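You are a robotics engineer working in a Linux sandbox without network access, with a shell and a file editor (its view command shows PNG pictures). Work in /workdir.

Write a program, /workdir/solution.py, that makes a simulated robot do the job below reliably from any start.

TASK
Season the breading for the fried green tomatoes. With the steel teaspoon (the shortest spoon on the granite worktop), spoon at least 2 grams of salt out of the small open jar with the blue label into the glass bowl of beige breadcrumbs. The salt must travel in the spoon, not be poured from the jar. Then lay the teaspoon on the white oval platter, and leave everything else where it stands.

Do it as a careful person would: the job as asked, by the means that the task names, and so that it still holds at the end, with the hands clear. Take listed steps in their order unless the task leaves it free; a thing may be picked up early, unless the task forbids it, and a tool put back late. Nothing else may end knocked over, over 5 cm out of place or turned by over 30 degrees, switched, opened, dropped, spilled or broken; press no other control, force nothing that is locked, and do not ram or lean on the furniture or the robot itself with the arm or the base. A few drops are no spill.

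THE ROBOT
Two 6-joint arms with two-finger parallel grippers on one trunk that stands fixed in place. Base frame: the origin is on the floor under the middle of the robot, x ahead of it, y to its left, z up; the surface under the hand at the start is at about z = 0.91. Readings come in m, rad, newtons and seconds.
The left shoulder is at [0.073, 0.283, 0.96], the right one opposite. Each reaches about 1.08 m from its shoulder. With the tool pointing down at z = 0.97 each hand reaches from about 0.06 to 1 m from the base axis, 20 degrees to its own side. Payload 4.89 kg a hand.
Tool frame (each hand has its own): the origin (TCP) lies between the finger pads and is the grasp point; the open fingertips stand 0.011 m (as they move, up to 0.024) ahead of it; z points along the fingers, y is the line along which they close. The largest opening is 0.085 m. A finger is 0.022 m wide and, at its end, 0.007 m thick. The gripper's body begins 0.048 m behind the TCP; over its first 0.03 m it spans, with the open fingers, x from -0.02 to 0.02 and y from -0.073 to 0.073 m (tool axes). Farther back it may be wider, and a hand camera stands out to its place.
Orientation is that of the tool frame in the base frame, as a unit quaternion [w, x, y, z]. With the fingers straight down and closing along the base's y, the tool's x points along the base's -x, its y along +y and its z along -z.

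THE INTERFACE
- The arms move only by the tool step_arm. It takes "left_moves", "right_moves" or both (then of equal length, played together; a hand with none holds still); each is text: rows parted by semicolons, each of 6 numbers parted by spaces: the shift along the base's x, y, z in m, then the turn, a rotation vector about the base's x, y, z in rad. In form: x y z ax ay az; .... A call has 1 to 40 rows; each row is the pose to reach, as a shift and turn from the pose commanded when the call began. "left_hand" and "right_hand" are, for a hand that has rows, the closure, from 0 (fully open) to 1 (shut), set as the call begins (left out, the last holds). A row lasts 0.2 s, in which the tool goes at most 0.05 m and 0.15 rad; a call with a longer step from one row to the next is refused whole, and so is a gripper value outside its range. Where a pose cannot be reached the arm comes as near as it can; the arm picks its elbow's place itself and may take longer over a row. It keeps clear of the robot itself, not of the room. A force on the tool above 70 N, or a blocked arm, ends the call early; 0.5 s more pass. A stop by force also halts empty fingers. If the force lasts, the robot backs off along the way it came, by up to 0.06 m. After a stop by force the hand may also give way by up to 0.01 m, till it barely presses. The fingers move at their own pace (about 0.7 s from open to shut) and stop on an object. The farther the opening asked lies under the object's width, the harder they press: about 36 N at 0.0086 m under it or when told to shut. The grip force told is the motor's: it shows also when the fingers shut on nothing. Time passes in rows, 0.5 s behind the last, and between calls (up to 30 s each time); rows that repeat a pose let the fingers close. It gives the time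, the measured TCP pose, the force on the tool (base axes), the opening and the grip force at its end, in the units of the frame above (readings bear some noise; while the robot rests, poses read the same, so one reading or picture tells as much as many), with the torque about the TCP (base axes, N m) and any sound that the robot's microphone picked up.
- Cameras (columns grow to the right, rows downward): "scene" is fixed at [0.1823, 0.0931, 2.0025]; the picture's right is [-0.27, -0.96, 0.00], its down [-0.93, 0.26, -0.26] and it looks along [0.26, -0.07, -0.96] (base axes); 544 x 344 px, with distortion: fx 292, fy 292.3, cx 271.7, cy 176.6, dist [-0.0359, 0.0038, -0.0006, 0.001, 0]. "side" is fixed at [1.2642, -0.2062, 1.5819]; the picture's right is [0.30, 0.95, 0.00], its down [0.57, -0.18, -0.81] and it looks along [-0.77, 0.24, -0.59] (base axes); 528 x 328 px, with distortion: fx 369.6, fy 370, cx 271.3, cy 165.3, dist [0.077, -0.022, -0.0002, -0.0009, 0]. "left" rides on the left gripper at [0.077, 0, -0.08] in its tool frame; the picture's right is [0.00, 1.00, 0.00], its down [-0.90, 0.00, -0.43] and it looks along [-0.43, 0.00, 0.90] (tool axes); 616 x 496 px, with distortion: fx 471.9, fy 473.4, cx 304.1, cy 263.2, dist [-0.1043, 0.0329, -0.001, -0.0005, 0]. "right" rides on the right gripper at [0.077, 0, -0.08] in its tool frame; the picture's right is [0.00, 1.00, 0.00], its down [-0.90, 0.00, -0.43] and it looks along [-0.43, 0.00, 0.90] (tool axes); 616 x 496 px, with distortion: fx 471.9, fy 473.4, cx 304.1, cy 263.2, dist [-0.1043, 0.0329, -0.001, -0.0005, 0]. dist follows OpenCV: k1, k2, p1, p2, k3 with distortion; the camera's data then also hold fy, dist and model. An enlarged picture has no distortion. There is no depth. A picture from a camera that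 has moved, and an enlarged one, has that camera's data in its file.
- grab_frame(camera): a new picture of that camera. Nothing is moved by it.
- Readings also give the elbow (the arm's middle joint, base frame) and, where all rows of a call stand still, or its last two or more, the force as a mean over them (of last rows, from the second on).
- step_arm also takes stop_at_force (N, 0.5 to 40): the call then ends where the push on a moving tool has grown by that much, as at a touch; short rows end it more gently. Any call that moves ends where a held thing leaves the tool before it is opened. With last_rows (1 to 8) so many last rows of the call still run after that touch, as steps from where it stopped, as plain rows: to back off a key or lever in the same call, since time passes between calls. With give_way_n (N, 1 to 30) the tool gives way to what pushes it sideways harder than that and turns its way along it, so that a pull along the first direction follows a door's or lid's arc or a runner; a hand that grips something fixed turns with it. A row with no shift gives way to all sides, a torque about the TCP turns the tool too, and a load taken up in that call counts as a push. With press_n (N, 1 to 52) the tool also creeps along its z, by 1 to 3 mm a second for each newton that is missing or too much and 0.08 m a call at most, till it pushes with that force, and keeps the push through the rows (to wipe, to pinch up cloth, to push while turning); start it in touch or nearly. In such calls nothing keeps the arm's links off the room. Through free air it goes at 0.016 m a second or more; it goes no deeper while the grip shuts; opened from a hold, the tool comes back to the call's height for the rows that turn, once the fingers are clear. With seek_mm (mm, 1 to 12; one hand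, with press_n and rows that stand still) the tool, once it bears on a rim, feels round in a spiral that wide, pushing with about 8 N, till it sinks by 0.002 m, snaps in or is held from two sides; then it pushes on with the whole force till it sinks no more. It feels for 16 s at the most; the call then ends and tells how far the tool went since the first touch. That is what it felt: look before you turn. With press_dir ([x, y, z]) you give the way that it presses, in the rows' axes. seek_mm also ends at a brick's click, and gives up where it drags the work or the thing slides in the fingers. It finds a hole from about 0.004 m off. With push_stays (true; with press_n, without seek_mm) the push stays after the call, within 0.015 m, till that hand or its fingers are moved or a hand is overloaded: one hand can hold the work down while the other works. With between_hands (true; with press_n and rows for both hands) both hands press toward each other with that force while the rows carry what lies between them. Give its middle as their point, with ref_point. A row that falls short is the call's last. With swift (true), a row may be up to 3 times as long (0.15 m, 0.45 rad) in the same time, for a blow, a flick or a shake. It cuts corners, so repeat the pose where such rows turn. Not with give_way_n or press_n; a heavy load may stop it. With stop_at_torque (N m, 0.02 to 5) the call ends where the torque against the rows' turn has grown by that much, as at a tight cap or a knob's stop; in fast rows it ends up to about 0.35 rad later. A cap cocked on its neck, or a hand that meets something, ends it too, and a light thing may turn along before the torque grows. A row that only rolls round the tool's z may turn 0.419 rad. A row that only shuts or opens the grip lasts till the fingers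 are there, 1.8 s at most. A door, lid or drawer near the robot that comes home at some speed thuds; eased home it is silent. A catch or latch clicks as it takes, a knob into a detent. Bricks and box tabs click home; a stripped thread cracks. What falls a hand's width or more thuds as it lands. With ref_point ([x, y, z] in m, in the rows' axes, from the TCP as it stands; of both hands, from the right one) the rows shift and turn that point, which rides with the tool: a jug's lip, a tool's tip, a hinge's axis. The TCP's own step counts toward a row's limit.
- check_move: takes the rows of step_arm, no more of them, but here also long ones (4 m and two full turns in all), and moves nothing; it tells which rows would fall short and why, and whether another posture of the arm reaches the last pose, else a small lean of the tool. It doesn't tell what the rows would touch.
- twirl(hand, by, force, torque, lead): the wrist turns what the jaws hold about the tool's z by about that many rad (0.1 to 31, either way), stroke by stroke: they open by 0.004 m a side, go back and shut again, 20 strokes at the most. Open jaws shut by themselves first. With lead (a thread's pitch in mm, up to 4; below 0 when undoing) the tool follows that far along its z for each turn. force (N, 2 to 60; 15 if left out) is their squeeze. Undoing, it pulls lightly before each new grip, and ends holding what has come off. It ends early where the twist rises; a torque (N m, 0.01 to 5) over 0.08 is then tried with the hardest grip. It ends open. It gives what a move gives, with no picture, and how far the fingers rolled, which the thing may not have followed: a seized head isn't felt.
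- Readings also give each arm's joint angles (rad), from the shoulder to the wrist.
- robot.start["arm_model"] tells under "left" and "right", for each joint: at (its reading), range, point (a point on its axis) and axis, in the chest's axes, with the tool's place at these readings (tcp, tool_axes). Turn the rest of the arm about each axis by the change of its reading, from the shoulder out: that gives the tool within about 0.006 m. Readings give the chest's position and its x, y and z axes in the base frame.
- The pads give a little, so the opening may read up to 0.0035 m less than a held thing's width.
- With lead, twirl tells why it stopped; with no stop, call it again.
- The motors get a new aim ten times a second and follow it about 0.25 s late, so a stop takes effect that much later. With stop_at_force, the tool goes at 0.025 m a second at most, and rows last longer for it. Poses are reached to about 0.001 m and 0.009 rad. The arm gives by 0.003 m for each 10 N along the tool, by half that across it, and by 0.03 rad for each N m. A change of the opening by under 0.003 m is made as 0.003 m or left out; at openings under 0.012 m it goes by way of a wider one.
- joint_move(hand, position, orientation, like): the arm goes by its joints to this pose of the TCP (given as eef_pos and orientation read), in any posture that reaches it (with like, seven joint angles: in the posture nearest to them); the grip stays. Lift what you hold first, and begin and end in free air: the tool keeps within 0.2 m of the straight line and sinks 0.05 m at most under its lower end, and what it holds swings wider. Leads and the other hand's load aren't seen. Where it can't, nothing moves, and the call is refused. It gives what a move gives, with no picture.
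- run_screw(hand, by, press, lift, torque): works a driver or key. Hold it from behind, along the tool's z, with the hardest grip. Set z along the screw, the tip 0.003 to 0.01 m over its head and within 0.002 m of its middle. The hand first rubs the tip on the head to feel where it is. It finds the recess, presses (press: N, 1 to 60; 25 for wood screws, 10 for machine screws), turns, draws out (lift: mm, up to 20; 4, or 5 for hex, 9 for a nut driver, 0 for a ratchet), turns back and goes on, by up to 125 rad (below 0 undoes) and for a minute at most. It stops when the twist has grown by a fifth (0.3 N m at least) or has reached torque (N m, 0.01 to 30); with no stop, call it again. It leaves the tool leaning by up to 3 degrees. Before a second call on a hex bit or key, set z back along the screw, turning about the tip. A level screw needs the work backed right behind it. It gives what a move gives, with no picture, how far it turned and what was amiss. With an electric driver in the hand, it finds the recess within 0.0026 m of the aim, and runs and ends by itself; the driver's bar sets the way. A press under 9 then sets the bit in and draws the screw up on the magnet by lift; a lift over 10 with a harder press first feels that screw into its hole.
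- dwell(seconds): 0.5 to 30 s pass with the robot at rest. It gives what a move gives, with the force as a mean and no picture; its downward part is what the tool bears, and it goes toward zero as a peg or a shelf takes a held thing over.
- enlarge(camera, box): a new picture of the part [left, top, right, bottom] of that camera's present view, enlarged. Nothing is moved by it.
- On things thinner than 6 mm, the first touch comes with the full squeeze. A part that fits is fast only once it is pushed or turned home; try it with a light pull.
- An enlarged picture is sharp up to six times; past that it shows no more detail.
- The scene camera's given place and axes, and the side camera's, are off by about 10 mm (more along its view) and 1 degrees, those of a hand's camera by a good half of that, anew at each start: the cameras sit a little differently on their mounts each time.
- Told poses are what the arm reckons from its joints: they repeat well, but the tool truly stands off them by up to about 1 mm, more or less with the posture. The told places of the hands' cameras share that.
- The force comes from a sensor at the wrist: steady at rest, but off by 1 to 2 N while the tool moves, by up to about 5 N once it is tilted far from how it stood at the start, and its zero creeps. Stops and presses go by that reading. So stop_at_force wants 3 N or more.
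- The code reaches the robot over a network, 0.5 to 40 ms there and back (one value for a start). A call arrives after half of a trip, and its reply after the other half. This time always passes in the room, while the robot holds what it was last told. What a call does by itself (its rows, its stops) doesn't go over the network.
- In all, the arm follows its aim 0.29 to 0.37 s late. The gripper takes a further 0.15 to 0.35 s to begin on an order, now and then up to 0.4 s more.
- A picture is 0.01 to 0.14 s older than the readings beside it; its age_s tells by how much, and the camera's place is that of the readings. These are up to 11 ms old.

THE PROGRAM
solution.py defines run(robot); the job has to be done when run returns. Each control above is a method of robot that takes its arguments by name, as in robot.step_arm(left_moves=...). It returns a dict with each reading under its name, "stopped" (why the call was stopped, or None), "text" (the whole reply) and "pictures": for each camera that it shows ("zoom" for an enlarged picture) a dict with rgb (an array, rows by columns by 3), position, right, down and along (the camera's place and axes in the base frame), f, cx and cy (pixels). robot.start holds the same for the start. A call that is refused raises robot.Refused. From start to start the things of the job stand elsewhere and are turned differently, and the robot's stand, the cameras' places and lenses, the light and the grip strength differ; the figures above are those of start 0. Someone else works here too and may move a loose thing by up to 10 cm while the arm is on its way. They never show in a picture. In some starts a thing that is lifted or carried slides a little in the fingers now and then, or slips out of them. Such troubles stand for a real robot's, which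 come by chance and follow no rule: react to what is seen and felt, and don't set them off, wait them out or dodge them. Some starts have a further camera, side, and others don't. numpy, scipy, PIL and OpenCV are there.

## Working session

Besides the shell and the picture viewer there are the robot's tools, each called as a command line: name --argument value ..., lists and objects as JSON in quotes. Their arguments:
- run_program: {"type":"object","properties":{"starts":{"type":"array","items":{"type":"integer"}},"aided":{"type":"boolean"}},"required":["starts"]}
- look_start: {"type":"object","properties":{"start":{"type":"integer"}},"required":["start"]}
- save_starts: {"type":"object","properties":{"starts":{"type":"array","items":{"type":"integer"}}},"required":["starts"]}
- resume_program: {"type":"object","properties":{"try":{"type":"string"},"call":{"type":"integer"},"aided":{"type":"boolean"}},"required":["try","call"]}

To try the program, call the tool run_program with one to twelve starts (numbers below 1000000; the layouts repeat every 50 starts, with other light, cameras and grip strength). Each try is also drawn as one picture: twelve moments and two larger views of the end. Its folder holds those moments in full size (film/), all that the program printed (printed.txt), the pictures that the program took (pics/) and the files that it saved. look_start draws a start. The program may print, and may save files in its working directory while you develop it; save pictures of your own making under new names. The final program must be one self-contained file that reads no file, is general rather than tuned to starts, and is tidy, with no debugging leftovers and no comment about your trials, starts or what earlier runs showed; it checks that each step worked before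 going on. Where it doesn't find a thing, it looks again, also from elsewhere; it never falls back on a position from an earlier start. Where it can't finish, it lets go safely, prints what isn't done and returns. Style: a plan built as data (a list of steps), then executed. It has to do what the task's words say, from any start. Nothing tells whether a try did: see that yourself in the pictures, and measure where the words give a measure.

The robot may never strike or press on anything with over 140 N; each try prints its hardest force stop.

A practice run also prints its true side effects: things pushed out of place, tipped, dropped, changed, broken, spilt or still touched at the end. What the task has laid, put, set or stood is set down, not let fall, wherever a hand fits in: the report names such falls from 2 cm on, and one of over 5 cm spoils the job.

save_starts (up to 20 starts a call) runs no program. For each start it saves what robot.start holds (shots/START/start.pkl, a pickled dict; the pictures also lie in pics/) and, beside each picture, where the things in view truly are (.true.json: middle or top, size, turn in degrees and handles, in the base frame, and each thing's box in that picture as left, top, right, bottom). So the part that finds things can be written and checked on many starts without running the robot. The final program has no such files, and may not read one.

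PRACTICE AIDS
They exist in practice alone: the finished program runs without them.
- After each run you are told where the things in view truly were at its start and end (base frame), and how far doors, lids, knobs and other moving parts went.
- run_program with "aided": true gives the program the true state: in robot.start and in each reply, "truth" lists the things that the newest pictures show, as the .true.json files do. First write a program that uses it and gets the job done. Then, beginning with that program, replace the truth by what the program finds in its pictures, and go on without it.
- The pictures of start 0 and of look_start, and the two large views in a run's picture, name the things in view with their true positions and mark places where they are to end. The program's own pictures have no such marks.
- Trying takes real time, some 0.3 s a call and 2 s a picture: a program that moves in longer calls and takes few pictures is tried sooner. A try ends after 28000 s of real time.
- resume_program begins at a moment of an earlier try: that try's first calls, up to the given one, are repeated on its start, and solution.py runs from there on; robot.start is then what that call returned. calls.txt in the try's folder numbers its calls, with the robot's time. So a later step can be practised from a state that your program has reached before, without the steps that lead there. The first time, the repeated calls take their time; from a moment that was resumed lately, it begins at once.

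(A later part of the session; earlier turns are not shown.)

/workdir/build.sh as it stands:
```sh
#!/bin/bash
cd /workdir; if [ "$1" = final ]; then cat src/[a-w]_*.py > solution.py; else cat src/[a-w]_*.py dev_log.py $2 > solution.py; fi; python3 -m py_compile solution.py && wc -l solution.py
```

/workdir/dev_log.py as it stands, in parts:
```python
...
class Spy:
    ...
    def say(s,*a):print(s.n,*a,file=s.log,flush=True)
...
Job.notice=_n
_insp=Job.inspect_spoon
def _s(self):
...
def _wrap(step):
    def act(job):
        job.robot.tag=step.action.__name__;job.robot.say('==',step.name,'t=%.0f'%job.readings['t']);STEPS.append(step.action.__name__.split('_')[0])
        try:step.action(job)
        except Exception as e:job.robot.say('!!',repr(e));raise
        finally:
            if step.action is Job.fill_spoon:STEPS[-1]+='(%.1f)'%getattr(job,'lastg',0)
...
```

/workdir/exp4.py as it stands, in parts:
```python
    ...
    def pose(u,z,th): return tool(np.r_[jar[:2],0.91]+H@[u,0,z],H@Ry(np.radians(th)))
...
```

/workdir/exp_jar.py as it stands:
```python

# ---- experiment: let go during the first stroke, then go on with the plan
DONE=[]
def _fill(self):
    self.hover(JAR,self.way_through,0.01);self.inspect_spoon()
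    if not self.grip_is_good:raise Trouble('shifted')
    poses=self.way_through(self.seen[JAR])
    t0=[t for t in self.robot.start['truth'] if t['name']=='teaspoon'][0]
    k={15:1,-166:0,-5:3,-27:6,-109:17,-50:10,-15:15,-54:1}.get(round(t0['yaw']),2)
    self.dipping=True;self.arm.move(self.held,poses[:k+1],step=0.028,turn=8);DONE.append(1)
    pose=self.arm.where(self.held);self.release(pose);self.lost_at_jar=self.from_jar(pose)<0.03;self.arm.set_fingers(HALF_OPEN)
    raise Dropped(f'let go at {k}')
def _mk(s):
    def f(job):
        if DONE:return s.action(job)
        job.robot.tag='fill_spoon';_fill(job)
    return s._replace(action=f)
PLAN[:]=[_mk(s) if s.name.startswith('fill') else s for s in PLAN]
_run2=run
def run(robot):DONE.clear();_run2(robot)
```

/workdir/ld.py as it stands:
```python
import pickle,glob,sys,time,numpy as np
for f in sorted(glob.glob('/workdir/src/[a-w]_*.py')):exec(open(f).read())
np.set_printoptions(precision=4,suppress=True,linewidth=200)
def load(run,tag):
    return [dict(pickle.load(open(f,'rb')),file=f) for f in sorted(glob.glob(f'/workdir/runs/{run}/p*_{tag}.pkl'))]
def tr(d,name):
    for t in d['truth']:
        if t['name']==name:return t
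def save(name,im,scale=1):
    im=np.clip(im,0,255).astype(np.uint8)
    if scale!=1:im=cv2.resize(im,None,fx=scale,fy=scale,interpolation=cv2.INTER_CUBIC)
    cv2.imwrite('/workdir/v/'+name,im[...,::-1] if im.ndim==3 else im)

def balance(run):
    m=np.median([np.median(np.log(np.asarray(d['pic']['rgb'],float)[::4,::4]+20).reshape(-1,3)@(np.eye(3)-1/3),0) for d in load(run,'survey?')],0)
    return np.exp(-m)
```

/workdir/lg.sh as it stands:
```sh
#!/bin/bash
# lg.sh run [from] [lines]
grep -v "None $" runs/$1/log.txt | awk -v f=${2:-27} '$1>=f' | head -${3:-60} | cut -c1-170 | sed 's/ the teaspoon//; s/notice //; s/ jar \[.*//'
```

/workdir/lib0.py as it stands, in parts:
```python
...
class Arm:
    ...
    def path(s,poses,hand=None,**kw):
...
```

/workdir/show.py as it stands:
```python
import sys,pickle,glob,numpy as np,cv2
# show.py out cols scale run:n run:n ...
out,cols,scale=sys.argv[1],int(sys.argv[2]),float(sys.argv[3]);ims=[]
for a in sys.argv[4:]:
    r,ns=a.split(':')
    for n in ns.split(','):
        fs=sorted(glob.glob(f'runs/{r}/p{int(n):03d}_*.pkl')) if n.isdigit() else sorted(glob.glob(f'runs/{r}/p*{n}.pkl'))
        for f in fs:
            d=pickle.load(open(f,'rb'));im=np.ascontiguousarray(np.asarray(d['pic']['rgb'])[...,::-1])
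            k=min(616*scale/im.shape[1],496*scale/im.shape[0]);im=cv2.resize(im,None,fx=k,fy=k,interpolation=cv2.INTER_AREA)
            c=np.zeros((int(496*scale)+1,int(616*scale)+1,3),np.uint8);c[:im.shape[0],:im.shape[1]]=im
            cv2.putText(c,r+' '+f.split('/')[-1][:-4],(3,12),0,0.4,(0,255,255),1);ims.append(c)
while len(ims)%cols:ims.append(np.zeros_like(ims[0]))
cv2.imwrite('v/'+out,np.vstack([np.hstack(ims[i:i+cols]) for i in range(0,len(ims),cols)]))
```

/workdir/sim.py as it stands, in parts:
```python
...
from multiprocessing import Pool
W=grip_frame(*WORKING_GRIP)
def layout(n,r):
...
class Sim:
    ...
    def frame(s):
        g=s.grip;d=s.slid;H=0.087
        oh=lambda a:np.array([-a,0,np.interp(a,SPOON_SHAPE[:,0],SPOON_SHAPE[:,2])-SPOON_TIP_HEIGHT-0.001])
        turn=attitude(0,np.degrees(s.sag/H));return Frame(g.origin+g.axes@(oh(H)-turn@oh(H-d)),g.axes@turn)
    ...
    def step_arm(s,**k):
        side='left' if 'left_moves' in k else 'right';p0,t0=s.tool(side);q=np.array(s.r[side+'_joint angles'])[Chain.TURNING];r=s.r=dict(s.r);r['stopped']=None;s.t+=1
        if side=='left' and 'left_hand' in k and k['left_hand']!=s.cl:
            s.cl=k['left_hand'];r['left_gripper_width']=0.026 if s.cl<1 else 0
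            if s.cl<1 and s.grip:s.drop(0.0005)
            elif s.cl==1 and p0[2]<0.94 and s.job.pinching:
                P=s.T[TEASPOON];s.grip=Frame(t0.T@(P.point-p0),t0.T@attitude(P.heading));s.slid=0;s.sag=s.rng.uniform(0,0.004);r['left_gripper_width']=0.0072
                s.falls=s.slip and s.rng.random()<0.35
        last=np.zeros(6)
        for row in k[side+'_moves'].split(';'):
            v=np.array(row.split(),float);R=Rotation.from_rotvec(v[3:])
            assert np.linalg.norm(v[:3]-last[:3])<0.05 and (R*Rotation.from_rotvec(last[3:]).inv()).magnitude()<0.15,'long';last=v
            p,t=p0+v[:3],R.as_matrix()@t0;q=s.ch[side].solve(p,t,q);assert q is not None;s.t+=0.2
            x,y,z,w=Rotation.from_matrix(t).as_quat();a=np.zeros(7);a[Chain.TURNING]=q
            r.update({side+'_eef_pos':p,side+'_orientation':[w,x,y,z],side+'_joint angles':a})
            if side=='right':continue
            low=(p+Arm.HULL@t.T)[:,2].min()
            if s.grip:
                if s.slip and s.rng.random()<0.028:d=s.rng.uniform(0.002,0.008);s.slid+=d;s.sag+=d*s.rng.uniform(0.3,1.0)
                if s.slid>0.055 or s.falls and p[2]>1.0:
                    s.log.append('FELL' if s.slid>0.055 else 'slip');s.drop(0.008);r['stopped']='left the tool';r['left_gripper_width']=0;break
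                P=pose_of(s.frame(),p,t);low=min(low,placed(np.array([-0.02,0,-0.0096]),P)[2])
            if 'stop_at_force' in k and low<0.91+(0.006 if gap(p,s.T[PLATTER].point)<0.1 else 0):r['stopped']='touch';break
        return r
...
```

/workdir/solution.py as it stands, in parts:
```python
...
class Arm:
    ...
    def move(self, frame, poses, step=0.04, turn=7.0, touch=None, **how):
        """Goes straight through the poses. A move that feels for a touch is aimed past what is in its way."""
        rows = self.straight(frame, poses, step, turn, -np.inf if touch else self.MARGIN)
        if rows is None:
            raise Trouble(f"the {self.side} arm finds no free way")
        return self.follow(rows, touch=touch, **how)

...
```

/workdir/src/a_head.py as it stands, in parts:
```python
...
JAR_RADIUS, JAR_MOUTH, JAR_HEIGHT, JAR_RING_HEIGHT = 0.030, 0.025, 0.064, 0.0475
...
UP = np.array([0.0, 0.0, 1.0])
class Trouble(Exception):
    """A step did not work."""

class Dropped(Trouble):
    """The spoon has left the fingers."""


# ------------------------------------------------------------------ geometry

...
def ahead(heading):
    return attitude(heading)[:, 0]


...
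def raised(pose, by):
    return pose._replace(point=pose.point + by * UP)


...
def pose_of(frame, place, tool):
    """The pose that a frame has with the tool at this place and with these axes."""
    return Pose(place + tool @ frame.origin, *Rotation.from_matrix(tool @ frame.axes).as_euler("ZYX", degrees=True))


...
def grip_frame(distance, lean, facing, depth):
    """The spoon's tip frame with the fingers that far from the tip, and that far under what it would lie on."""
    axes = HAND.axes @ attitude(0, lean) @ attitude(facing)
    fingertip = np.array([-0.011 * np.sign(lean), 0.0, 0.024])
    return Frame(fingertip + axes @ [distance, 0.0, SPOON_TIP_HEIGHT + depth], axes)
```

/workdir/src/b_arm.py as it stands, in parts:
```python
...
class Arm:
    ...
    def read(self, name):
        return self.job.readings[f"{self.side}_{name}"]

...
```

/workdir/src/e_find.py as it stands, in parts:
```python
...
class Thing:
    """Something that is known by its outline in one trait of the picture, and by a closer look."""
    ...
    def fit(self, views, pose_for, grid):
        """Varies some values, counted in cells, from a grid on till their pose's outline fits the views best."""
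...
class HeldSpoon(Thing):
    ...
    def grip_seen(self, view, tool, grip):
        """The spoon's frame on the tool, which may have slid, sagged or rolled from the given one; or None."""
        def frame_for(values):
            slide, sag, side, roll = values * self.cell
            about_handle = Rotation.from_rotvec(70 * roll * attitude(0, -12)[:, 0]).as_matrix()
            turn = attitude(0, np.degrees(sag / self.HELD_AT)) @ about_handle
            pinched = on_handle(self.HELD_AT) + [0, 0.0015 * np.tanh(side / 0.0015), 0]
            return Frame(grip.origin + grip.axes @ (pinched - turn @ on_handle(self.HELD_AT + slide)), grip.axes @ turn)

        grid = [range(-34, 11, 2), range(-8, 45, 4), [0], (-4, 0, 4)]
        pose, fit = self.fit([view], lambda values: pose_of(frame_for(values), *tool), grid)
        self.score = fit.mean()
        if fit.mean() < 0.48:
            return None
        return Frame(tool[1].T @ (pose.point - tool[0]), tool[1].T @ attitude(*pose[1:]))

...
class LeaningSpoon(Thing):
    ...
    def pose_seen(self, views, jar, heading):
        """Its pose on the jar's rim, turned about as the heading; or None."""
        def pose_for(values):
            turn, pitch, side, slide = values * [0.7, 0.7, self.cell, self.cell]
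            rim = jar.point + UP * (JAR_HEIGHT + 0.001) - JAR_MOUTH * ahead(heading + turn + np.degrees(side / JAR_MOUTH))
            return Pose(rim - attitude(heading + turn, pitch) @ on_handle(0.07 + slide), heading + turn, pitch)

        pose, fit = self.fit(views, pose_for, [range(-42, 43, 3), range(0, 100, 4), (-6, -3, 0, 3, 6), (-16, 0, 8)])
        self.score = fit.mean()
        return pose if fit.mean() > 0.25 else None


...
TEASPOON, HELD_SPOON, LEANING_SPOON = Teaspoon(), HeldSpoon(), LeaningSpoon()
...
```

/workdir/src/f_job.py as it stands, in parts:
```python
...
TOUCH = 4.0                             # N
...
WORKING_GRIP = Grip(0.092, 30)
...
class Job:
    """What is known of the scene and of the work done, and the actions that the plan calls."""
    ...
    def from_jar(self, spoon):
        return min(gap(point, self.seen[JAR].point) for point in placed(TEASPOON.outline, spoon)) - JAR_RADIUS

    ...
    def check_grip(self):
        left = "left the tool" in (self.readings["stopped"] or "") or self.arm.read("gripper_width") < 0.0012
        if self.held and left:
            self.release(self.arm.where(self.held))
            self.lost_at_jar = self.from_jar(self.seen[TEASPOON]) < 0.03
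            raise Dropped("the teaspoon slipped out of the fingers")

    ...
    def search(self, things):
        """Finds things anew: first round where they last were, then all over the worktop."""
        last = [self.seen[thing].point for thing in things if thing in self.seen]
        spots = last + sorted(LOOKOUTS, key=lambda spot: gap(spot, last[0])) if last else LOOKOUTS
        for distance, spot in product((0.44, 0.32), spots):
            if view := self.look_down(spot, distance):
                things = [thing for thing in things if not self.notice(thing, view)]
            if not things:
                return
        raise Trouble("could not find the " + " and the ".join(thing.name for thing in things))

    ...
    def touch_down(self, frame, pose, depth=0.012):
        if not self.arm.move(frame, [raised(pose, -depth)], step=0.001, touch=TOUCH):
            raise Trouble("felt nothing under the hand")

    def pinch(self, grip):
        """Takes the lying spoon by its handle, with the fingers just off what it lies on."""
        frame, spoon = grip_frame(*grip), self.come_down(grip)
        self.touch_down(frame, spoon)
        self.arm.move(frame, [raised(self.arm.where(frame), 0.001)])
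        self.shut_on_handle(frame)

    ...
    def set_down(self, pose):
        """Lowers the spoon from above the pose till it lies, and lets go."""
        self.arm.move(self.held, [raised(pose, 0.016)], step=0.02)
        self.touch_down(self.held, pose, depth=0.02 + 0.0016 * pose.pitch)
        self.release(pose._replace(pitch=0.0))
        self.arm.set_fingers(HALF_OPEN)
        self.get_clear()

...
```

View /workdir/v/a.png

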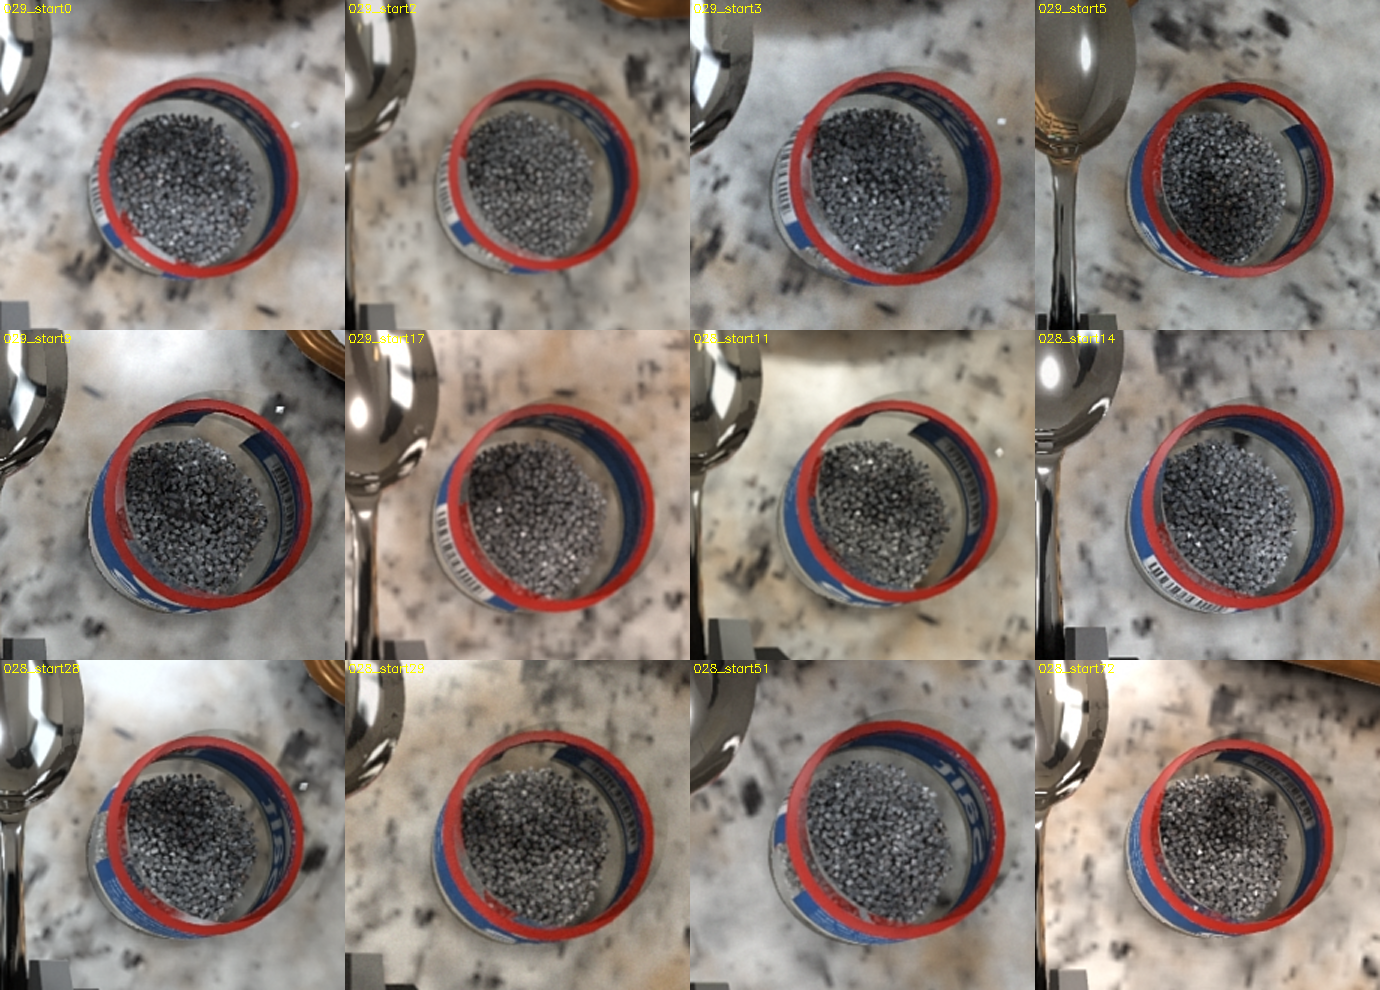

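run_program --starts '[10,12,7]' --aided true

```text
start 10: the program ran to its end; ended at 244 s after 162 calls; force stops 0; side effects: none; picture: runs/032_start10/film.png
truly, at the start (base frame, m): teaspoon middle [0.322, -0.219, 0.917], turned -15.0 degrees; salt jar middle [0.487, -0.041, 0.942], turned -118.0 degrees; crumb bowl middle [0.821, 0.134, 0.956], turned -90.0 degrees; serving platter middle [0.32, 0.25, 0.924], turned -90.0 degrees; green tomato slice middle [0.554, 0.274, 0.92], turned -168.0 degrees; green tomato slice middle [0.543, 0.194, 0.92], turned 145.0 degrees; salt jar cap middle [0.57, -0.2, 0.918], turned -90.0 degrees; green tomato slice middle [0.544, 0.353, 0.92], turned -121.0 degrees; baking tray middle [0.591, 0.224, 0.922], turned -92.0 degrees; paper towel middle [0.591, 0.223, 0.914], its own corners [[0.484, 0.402, 0.915], [0.474, 0.05, 0.914], [0.698, 0.044, 0.914], [0.708, 0.396, 0.914]], 100% lying open; green tomato slice middle [0.55, 0.109, 0.92], turned 98.0 degrees; green tomato slice middle [0.663, 0.257, 0.92], turned 4.0 degrees; green tomato slice middle [0.653, 0.343, 0.92], turned 51.0 degrees; glass lid middle [0.82, -0.237, 1.093], turned -109.0 degrees; green tomato slice middle [0.666, 0.185, 0.921], turned -43.0 degrees; green tomato slice middle [0.656, 0.109, 0.92], turned -90.0 degrees
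truly, at the end (base frame, m): teaspoon middle [0.32, 0.249, 0.923], turned 89.0 degrees; salt jar middle [0.491, -0.028, 0.942], turned -118.0 degrees; crumb bowl middle [0.821, 0.134, 0.956], turned -90.0 degrees; serving platter middle [0.32, 0.25, 0.924], turned -90.0 degrees; green tomato slice middle [0.543, 0.194, 0.92], turned 145.0 degrees; green tomato slice middle [0.554, 0.274, 0.92], turned -168.0 degrees; green tomato slice middle [0.55, 0.109, 0.92], turned 98.0 degrees; green tomato slice middle [0.544, 0.353, 0.92], turned -121.0 degrees; baking tray middle [0.591, 0.224, 0.922], turned -92.0 degrees; paper towel middle [0.591, 0.223, 0.914], its own corners [[0.484, 0.402, 0.915], [0.474, 0.05, 0.914], [0.698, 0.044, 0.914], [0.708, 0.396, 0.914]], 100% lying open
While trying to fill the teaspoon with salt: let go at 15.
At least 4.4 g of salt went into the breadcrumbs.
The teaspoon lies on the platter.
take retrieve put settle take fill(2.4) empty fill(2.4) empty lay

start 12: the program ran to its end; ended at 266 s after 174 calls; force stops 0; side effects: none; picture: runs/032_start12/film.png
truly, at the start (base frame, m): teaspoon middle [0.406, -0.266, 0.917], turned -54.0 degrees; salt jar middle [0.48, -0.112, 0.942], turned -2.0 degrees; crumb bowl middle [0.871, 0.084, 0.956], turned -90.0 degrees; serving platter middle [0.37, 0.2, 0.924], turned -90.0 degrees; salt jar cap middle [0.62, -0.25, 0.918], turned -90.0 degrees; green tomato slice middle [0.593, 0.144, 0.92], turned 145.0 degrees; green tomato slice middle [0.6, 0.059, 0.92], turned 98.0 degrees; green tomato slice middle [0.604, 0.224, 0.92], turned -168.0 degrees; baking tray middle [0.641, 0.174, 0.922], turned -92.0 degrees; paper towel middle [0.641, 0.173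, 0.914], its own corners [[0.534, 0.352, 0.915], [0.524, 0.0, 0.914], [0.748, -0.006, 0.914], [0.758, 0.346, 0.914]], 100% lying open; green tomato slice middle [0.594, 0.303, 0.92], turned -121.0 degrees; green tomato slice middle [0.706, 0.059, 0.92], turned -90.0 degrees; green tomato slice middle [0.716, 0.135, 0.921], turned -43.0 degrees; green tomato slice middle [0.713, 0.207, 0.92], turned 4.0 degrees; glass lid middle [0.87, -0.287, 1.093], turned -109.0 degrees; green tomato slice middle [0.703, 0.292, 0.92], turned 51.0 degrees
truly, at the end (base frame, m): teaspoon middle [0.368, 0.199, 0.923], turned 89.0 degrees; salt jar middle [0.486, -0.103, 0.942], turned -4.0 degrees; crumb bowl middle [0.871, 0.084, 0.956], turned -90.0 degrees; serving platter middle [0.37, 0.2, 0.924], turned -90.0 degrees; green tomato slice middle [0.593, 0.144, 0.92], turned 145.0 degrees; green tomato slice middle [0.604, 0.224, 0.92], turned -168.0 degrees; green tomato slice middle [0.6, 0.059, 0.92], turned 98.0 degrees; green tomato slice middle [0.594, 0.303, 0.92], turned -121.0 degrees; baking tray middle [0.641, 0.174, 0.922], turned -92.0 degrees; paper towel middle [0.641, 0.173, 0.914], its own corners [[0.534, 0.352, 0.915], [0.524, 0.0, 0.914], [0.748, -0.006, 0.914], [0.758, 0.346, 0.914]], 100% lying open
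While trying to fill the teaspoon with salt: let go at 1.
At least 3.8 g of salt went into the breadcrumbs.
The teaspoon lies on the platter.
turn settle take retrieve put settle take fill(2.4) empty fill(2.0) empty lay

start 7: the program ran to its end; ended at 302 s after 195 calls; force stops 0; side effects: none; picture: runs/032_start7/film.png
truly, at the start (base frame, m): teaspoon middle [0.423, -0.219, 0.917], turned -50.0 degrees; salt jar middle [0.574, 0.014, 0.942], turned -87.0 degrees; crumb bowl middle [0.871, 0.184, 0.956], turned -90.0 degrees; serving platter middle [0.37, 0.3, 0.924], turned -90.0 degrees; green tomato slice middle [0.604, 0.324, 0.92], turned -168.0 degrees; green tomato slice middle [0.594, 0.403, 0.92], turned -121.0 degrees; green tomato slice middle [0.593, 0.244, 0.92], turned 145.0 degrees; baking tray middle [0.641, 0.274, 0.922], turned -92.0 degrees; paper towel middle [0.641, 0.273, 0.914], its own corners [[0.534, 0.452, 0.915], [0.524, 0.1, 0.914], [0.748, 0.094, 0.914], [0.758, 0.446, 0.914]], 100% lying open; green tomato slice middle [0.703, 0.392, 0.92], turned 51.0 degrees; green tomato slice middle [0.713, 0.307, 0.92], turned 4.0 degrees; green tomato slice middle [0.6, 0.159, 0.92], turned 98.0 degrees; green tomato slice middle [0.716, 0.235, 0.921], turned -43.0 degrees; salt jar cap middle [0.62, -0.15, 0.918], turned -90.0 degrees; green tomato slice middle [0.706, 0.159, 0.92], turned -90.0 degrees; dredging fork middle [0.555, 0.65, 0.921], turned -86.0 degrees
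truly, at the end (base frame, m): teaspoon middle [0.37, 0.299, 0.923], turned 90.0 degrees; salt jar middle [0.577, 0.029, 0.942], turned -87.0 degrees; crumb bowl middle [0.871, 0.184, 0.956], turned -90.0 degrees; serving platter middle [0.37, 0.3, 0.924], turned -90.0 degrees; green tomato slice middle [0.593, 0.244, 0.92], turned 145.0 degrees; green tomato slice middle [0.604, 0.324, 0.92], turned -168.0 degrees; green tomato slice middle [0.6, 0.159, 0.92], turned 98.0 degrees; green tomato slice middle [0.594, 0.403, 0.92], turned -121.0 degrees; baking tray middle [0.641, 0.274, 0.922], turned -92.0 degrees; paper towel middle [0.641, 0.273, 0.914], its own corners [[0.534, 0.452, 0.915], [0.524, 0.1, 0.914], [0.748, 0.094, 0.914], [0.758, 0.446, 0.914]], 100% lying open
truly, parts that move: heat dial turns from 0 (shut) to 220 (open) degrees: 40 at the start, 40 to 40 on the way, 40 at the end
While trying to fill the teaspoon with salt: let go at 10.
At least 3.5 g of salt went into the breadcrumbs.
The teaspoon lies on the platter.
turn settle take retrieve put settle take fill(2.4) empty fill(2.1) empty lay
```

```bash
cd /workdir && export OMP_NUM_THREADS=1; python3 - <<'EOF'
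s=open('sim.py').read()
s=s.replace("s.falls=s.slip and s.rng.random()<0.35","s.falls=s.slip and s.rng.random()<0.35;s.path=0;s.at=s.rng.uniform(0.08,0.4) if LATE else 0;s.pp=p0")
s=s.replace("if s.slid>0.055 or s.falls and p[2]>1.0:","s.path+=np.linalg.norm(p-s.pp);s.pp=p\n                if s.slid>0.055 or s.falls and p[2]>1.0 and s.path>s.at and not s.job.loaded and s.path<0.45 and (not LATE or s.job.from_jar(pose_of(s.frame(),p,t))>0.012):")
s=s.replace("W=grip_frame(*WORKING_GRIP)","W=grip_frame(*WORKING_GRIP);import os;LATE=int(os.environ.get('LATE',0));LEANING_SPOON.pose_seen=lambda *a:None")
s=s.replace("r['left_gripper_width']=0.026 if s.cl<1 else 0","r['left_gripper_width']=0.085*(1-s.cl)")
open('sim.py','w').write(s)
EOF
(time LATE=1 timeout 560 python3 sim.py 0 160 0) 2>&1 | cut -c1-330 | tail -40
```

```text
0 of 160

real	1m24.739s
user	2m44.595s
sys	0m0.579s
```

```bash
cd /workdir && export OMP_NUM_THREADS=1; (time LATE=1 timeout 570 python3 sim.py 200 900 1) 2>&1 | cut -c1-330 | tail -40
```

```text
213 bowl(0.82,0.13,0) plat(0.29,0.25,89) salt(0.52,-0.00,0) teas(0.24,-0.14,125) t=892 
     38x take: the fingers missed's handle. | 1x Not done: is not on the platter. | 1x FELL
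233 bowl(0.82,0.08,0) plat(0.30,0.17,89) salt(0.39,-0.05,0) teas(0.31,-0.33,-175) t=928 
     38x take: the fingers missed's handle. | 1x Not done: is not on the platter. | 1x FELL
295 bowl(0.82,0.08,0) plat(0.32,0.27,95) salt(0.49,-0.09,0) teas(0.43,-0.29,-24) t=193 
     1x FELL
308 bowl(0.83,0.12,0) plat(0.30,0.35,90) salt(0.41,-0.01,0) teas(0.31,-0.01,139) t=129 
     3x turn within reach: there is no room to take.
431 bowl(0.87,0.08,0) plat(0.34,0.22,91) salt(0.46,-0.09,0) teas(0.40,-0.28,-30) t=267 
     1x FELL
491 bowl(0.82,0.18,0) plat(0.28,0.29,85) salt(0.47,-0.04,0) teas(0.34,-0.18,-108) t=193 
     3x turn within reach: there is no room to take. | 3x take: the left arm finds no free way. | 1x Not done: that is less than 2 g. | 1x Not done: is not on the platter.
543 bowl(0.87,0.13,0) plat(0.34,0.26,89) salt(0.50,0.02,0) teas(0.29,-0.28,-139) t=938 
     34x take: the fingers missed's handle. | 1x Not done: is not on the platter. | 1x FELL
561 bowl(0.90,0.12,0) plat(0.29,0.27,92) salt(0.49,-0.01,0) teas(0.30,-0.04,144) t=182 
     1x FELL
573 bowl(0.87,0.08,0) plat(0.33,0.25,85) salt(0.44,-0.11,0) teas(0.43,-0.21,-128) t=41 
     3x turn within reach: there is no room to take. | 3x take: the left arm finds no free way. | 1x Not done: that is less than 2 g. | 1x Not done: is not on the platter.
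711 bowl(0.82,0.13,0) plat(0.31,0.31,93) salt(0.40,-0.06,0) teas(0.44,-0.15,-24) t=58 
     3x turn within reach: there is no room to take. | 3x take: the left arm finds no free way. | 1x Not done: that is less than 2 g. | 1x Not done: is not on the platter.
746 bowl(0.82,0.13,0) plat(0.30,0.31,88) salt(0.33,-0.08,0) teas(0.43,-0.07,44) t=56 
     3x turn within reach: there is no room to take. | 3x take: the left arm finds no free way. | 1x Not done: that is less than 2 g. | 1x Not done: is not on the platter.
789 bowl(0.82,0.08,0) plat(0.31,0.23,86) salt(0.30,-0.11,0) teas(0.26,-0.20,-150) t=43 
     3x turn within reach: there is no room to take. | 3x take: the left arm finds no free way. | 1x Not done: that is less than 2 g. | 1x Not done: is not on the platter.
803 bowl(0.87,0.13,0) plat(0.38,0.21,92) salt(0.53,-0.05,0) teas(0.44,-0.21,-34) t=254 
     1x FELL
871 bowl(0.79,0.01,0) plat(0.29,0.26,96) salt(0.38,-0.07,0) teas(0.22,-0.28,175) t=106 
     3x put down for a new grip: no free way for. | 3x fill with salt: cannot be brought there. | 1x Not done: that is less than 2 g.
14 of 700

real	6m2.842s
user	11m56.696s
sys	0m0.809s
```

```bash
cd /workdir && export OMP_NUM_THREADS=1; cat > t47.py <<'EOF'
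import pickle,glob,numpy as np,os,collections
n=0;starts=set()
for r in sorted(glob.glob('runs/0*')):
    fs=sorted(glob.glob(r+'/p[0-9]*.pkl'))
    if not fs:continue
    n+=1;starts.add(r.split('start')[1]);first={};rep=set();taken=False
    for f in fs:
        d=pickle.load(open(f,'rb'))
        if d.get('grip') is not None:taken=True
        c=collections.Counter(t['name'] for t in d.get('truth',[]))
        for t in d.get('truth',[]):
            if c[t['name']]>1 or 'slice' in t['name'] or 'centre' not in t or (t['name']=='teaspoon' and (taken or 'settle' in f)):continue
            p=np.array(t['centre']);q=first.setdefault(t['name'],p)
            if np.linalg.norm(p-q)>0.025 and t['name'] not in rep:rep.add(t['name']);print(f[5:],t['name'],q,p)
print(n,len(starts))
EOF
python3 t47.py | tail -20
```

```text
010_start13/p043_lift.pkl teaspoon [ 0.298 -0.11   0.917] [ 0.298 -0.11   1.017]
012_start13/p011_x.pkl teaspoon [ 0.416 -0.065  1.017] [ 0.429 -0.06   0.996]
013_start13/p016_loaded.pkl teaspoon [ 0.416 -0.065  1.017] [ 0.417 -0.064  0.971]
023_start1/p110_level_spoon.pkl teaspoon [ 0.364 -0.13   0.917] [ 0.375 -0.101  0.917]
025_start14/p092_take_spoon.pkl teaspoon [ 0.269 -0.208  0.917] [ 0.241 -0.181  0.917]
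027_start26/p329_fill_spoon_held_zoom.pkl salt jar [0.404 0.009 0.942] [0.417 0.032 0.942]
027_start8/p346_fill_spoon_held_zoom.pkl salt jar [0.433 0.013 0.942] [0.439 0.038 0.942]
030_start9/p052_take_spoon.pkl teaspoon [ 0.297 -0.046  0.917] [ 0.221 -0.036  0.915]
91 33
```

```bash
cd /workdir && export OMP_NUM_THREADS=1; ./lg.sh 030_start9 25 40; cat runs/030_start9/w.txt; python3 show.py a.png 4 0.55 030_start9:settle_spoon,settle_spoon_zoom,take_spoon,take_spoon_held_zoom
```

```text
29 == take t=43
33 teaspoon ([0.368, -0.052, 0.92], 355) [1.0, 0.6, -0.1, 'tilt', 0, -5]
36 teaspoon ([0.367, -0.051, 0.92], 355) [0.4, 0.8, 0.2, 'tilt', 0, -3]
45 !! Dropped('the teaspoon slipped out of the fingers')
45 == find and right t=70
49 teaspoon ([0.29, -0.026, 0.92], 9) [0.2, -0.8, 0.9, 'tilt', 3, -10]
49 == take t=72
52 teaspoon ([0.291, -0.024, 0.92], 9) [0.8, 0.9, 0.9, 'tilt', 3, -7]
55 teaspoon ([0.291, -0.024, 0.92], 9) [0.4, 0.9, 0.9, 'tilt', 3, -7]
65 held [ 0.1 -1.1 -0.6] score 0.82 g 0.00 w 0.0073 22.0 err [-0.2  0.2 -3. ] tilt 3 vs 0.5
68 salt jar ([0.465, 0.01, 0.91], 0) [0.2, 1.3]
69 held [-0.1 -1.1 -0.6] score 0.79 g 0.00 w 0.0073 22.1 err [-0.4 -0.  -3.1] tilt 4 vs -0.1
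45 t=69.6 take_spoon 0.0005 1.3 [ 0.273 -0.043  1.037] [0.9, -0.1, -1.5]
64 t=94.2 take_spoon 0.0073 22.0 [ 0.197 -0.038  1.036] [-0.1, -0.2, -2.1]
67 t=97.7 fill_spoon 0.0073 22.1 [ 0.389 -0.008  1.052] [0.5, 0.1, -1.8]
71 t=102.2 fill_spoon 0.0073 21.8 [ 0.456 -0.007  1.048] [0.0, -0.7, -0.9]
```

View /workdir/v/a.png

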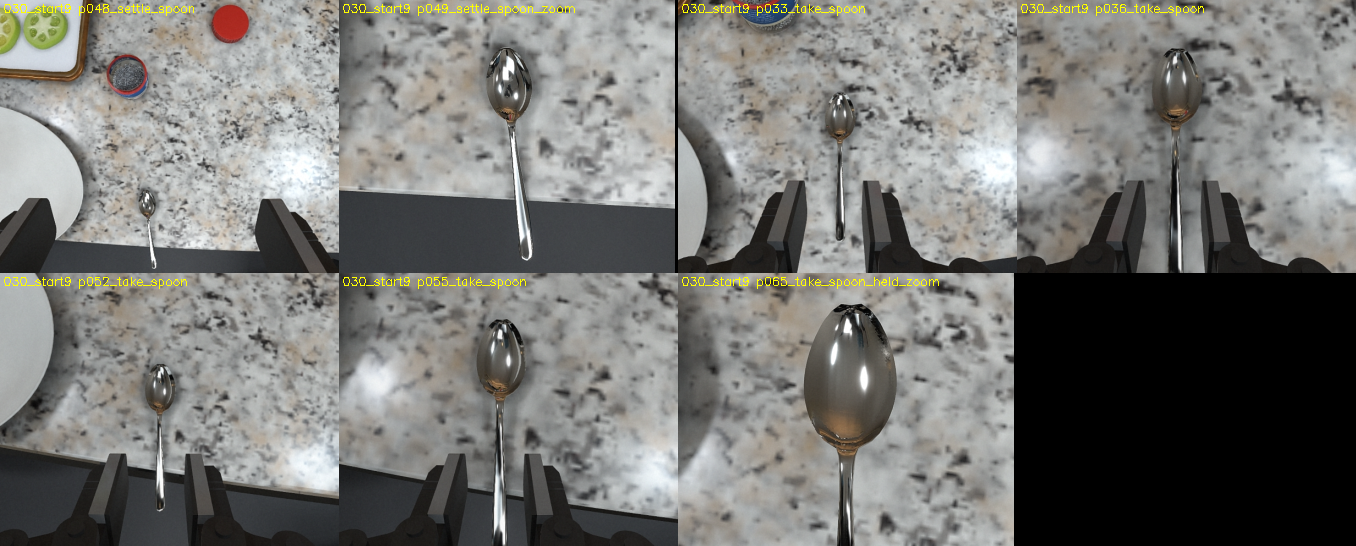

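```bash
cd /workdir && export OMP_NUM_THREADS=1; cat > t48.py <<'EOF'
import glob,re,os,numpy as np
out=[]
for r in sorted(glob.glob('runs/02[4-9]_*')+glob.glob('runs/0[3-9]*')):
    if not os.path.exists(r+'/log.txt'):continue
    last=None;pend=None;step=''
    for l in open(r+'/log.txt'):
        if '==' in l:step=l
        m=re.search(r'notice teaspoon \(\[([-\d.]+), ([-\d.]+), [-\d.]+\], (-?\d+)\) \[([-\d.]+), ([-\d.]+)',l)
        if m and abs(float(m[4]))<15 and abs(float(m[5]))<15:
            h=np.radians(float(m[3]));u=np.array([np.cos(h),np.sin(h)]);c=np.array([float(m[1]),float(m[2])])-0.045*u
            if pend is not None:
                d=c-pend[0];v=pend[1];out.append((round(d@v*1000),round((v[0]*d[1]-v[1]*d[0])*1000),round((np.degrees(h)-pend[2]+180)%360-180)));pend=None
            last=(c,u,np.degrees(h))
        if 'Dropped' in l and 'take the teaspoon t' in step:pend=last
print(sorted(out))
EOF
python3 t48.py
```

```text
[(-78, 7, 14), (-46, -8, 2), (-39, 0, 2), (-32, 3, 1), (-29, -2, 0), (-23, 1, 2), (-18, 1, -1), (-16, 0, -1), (-14, 1, -1), (-14, 2, 0), (-13, -1, -1), (-11, -2, 0), (-11, 0, -1), (-10, -1, -1), (-10, 1, 0), (-9, -1, 0), (-9, 4, 0), (-9, 4, 1), (-7, 4, -1), (-6, -5, -1), (-6, 4, -1), (-5, -7, 9), (-5, -1, -1), (-5, -1, 1), (-4, -3, 3), (-4, -1, -2), (-4, 3, -2), (-3, -1, 0), (-3, 0, 0), (-3, 0, 2), (-2, -1, -1), (-2, 4, 0)]
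```

```bash
cd /workdir && export OMP_NUM_THREADS=1; python3 - <<'EOF'
p='src/f_job.py';s=open(p).read()
s=s.replace('''        if not self.arm.move(frame, [raised(pose, -depth)], step=0.001, touch=TOUCH):
            raise Trouble("felt nothing under the hand")
''','''        """Goes down slowly, at most that far under the pose; returns whether something was felt."""
        return self.arm.move(frame, [raised(pose, -depth)], step=0.001, touch=TOUCH)
''')
s=s.replace('''        self.touch_down(self.held, pose, depth=0.02 + 0.0016 * pose.pitch)
''','''        if not self.touch_down(self.held, pose, depth=0.02 + 0.0016 * pose.pitch):
            raise Trouble("felt nothing under the teaspoon")
''')
s=s.replace('"""Takes the lying spoon by its handle, with the fingers just off what it lies on."""','"""Takes the lying spoon by its handle: just off what that lies on, or in the air past the worktop\'s edge."""')
s=s.replace("            raise Dropped(","            raise Trouble(")
open(p,'w').write(s)
p='src/a_head.py';s=open(p).read()
s=s.replace('''class Dropped(Trouble):
    """The spoon has left the fingers."""


''','')
open(p,'w').write(s)
p='src/e_find.py';s=open(p).read()
s=s.replace("        self.score = fit.mean()\n","")
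s=s.replace('''            rim = jar.point + UP * (JAR_HEIGHT + 0.001) - JAR_MOUTH * ahead(heading + turn + np.degrees(side / JAR_MOUTH))
''','''            inward = ahead(heading + turn + np.degrees(side / JAR_MOUTH))
            rim = jar.point + UP * (JAR_HEIGHT + 0.001) - JAR_MOUTH * inward
''')
s=s.replace('"""Its pose on the jar\'s rim, turned about as the heading; or None."""','"""The spoon\'s pose with its handle on the jar\'s rim, within 30 degrees of a heading; or None."""')
open(p,'w').write(s)
s=open('dev_log.py').read()
s=s.replace("_insp=Job.inspect_spoon","_fit=Thing.fit\ndef _f(self,*a):\n    r=_fit(self,*a);self.score=r[1].mean();return r\nThing.fit=_f;HELD_SPOON.score=0\n_insp=Job.inspect_spoon")
s=s.replace("job.robot.say('!!',repr(e))","job.robot.say('!!',repr(e),'Dropped' if 'slipped' in repr(e) else '')")
open('dev_log.py','w').write(s)
EOF
sed -i 's/raise Dropped/raise Trouble/' exp_jar.py
./build.sh final; awk 'length>120{print FILENAME": "FNR": "length}' solution.py; python3 -m pyflakes solution.py 2>&1 | head; python3 - <<'EOF'
import re,ast
s=open('/workdir/solution.py').read();t=ast.parse(s)
names=set()
for n in ast.walk(t):
    if isinstance(n,(ast.FunctionDef,ast.ClassDef)):names.add(n.name)
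    if isinstance(n,ast.Name) and isinstance(n.ctx,ast.Store):names.add(n.id)
    if isinstance(n,ast.Attribute) and isinstance(n.ctx,ast.Store):names.add(n.attr)
    if isinstance(n,ast.arg):names.add(n.arg)
    if isinstance(n,ast.alias):names.add(n.asname or n.name)
print([n for n in names if len(re.findall(r'\b'+n+r'\b',s))<2])
EOF
```

```text
1271 solution.py
python3.13: No module named pyflakes
[]
```

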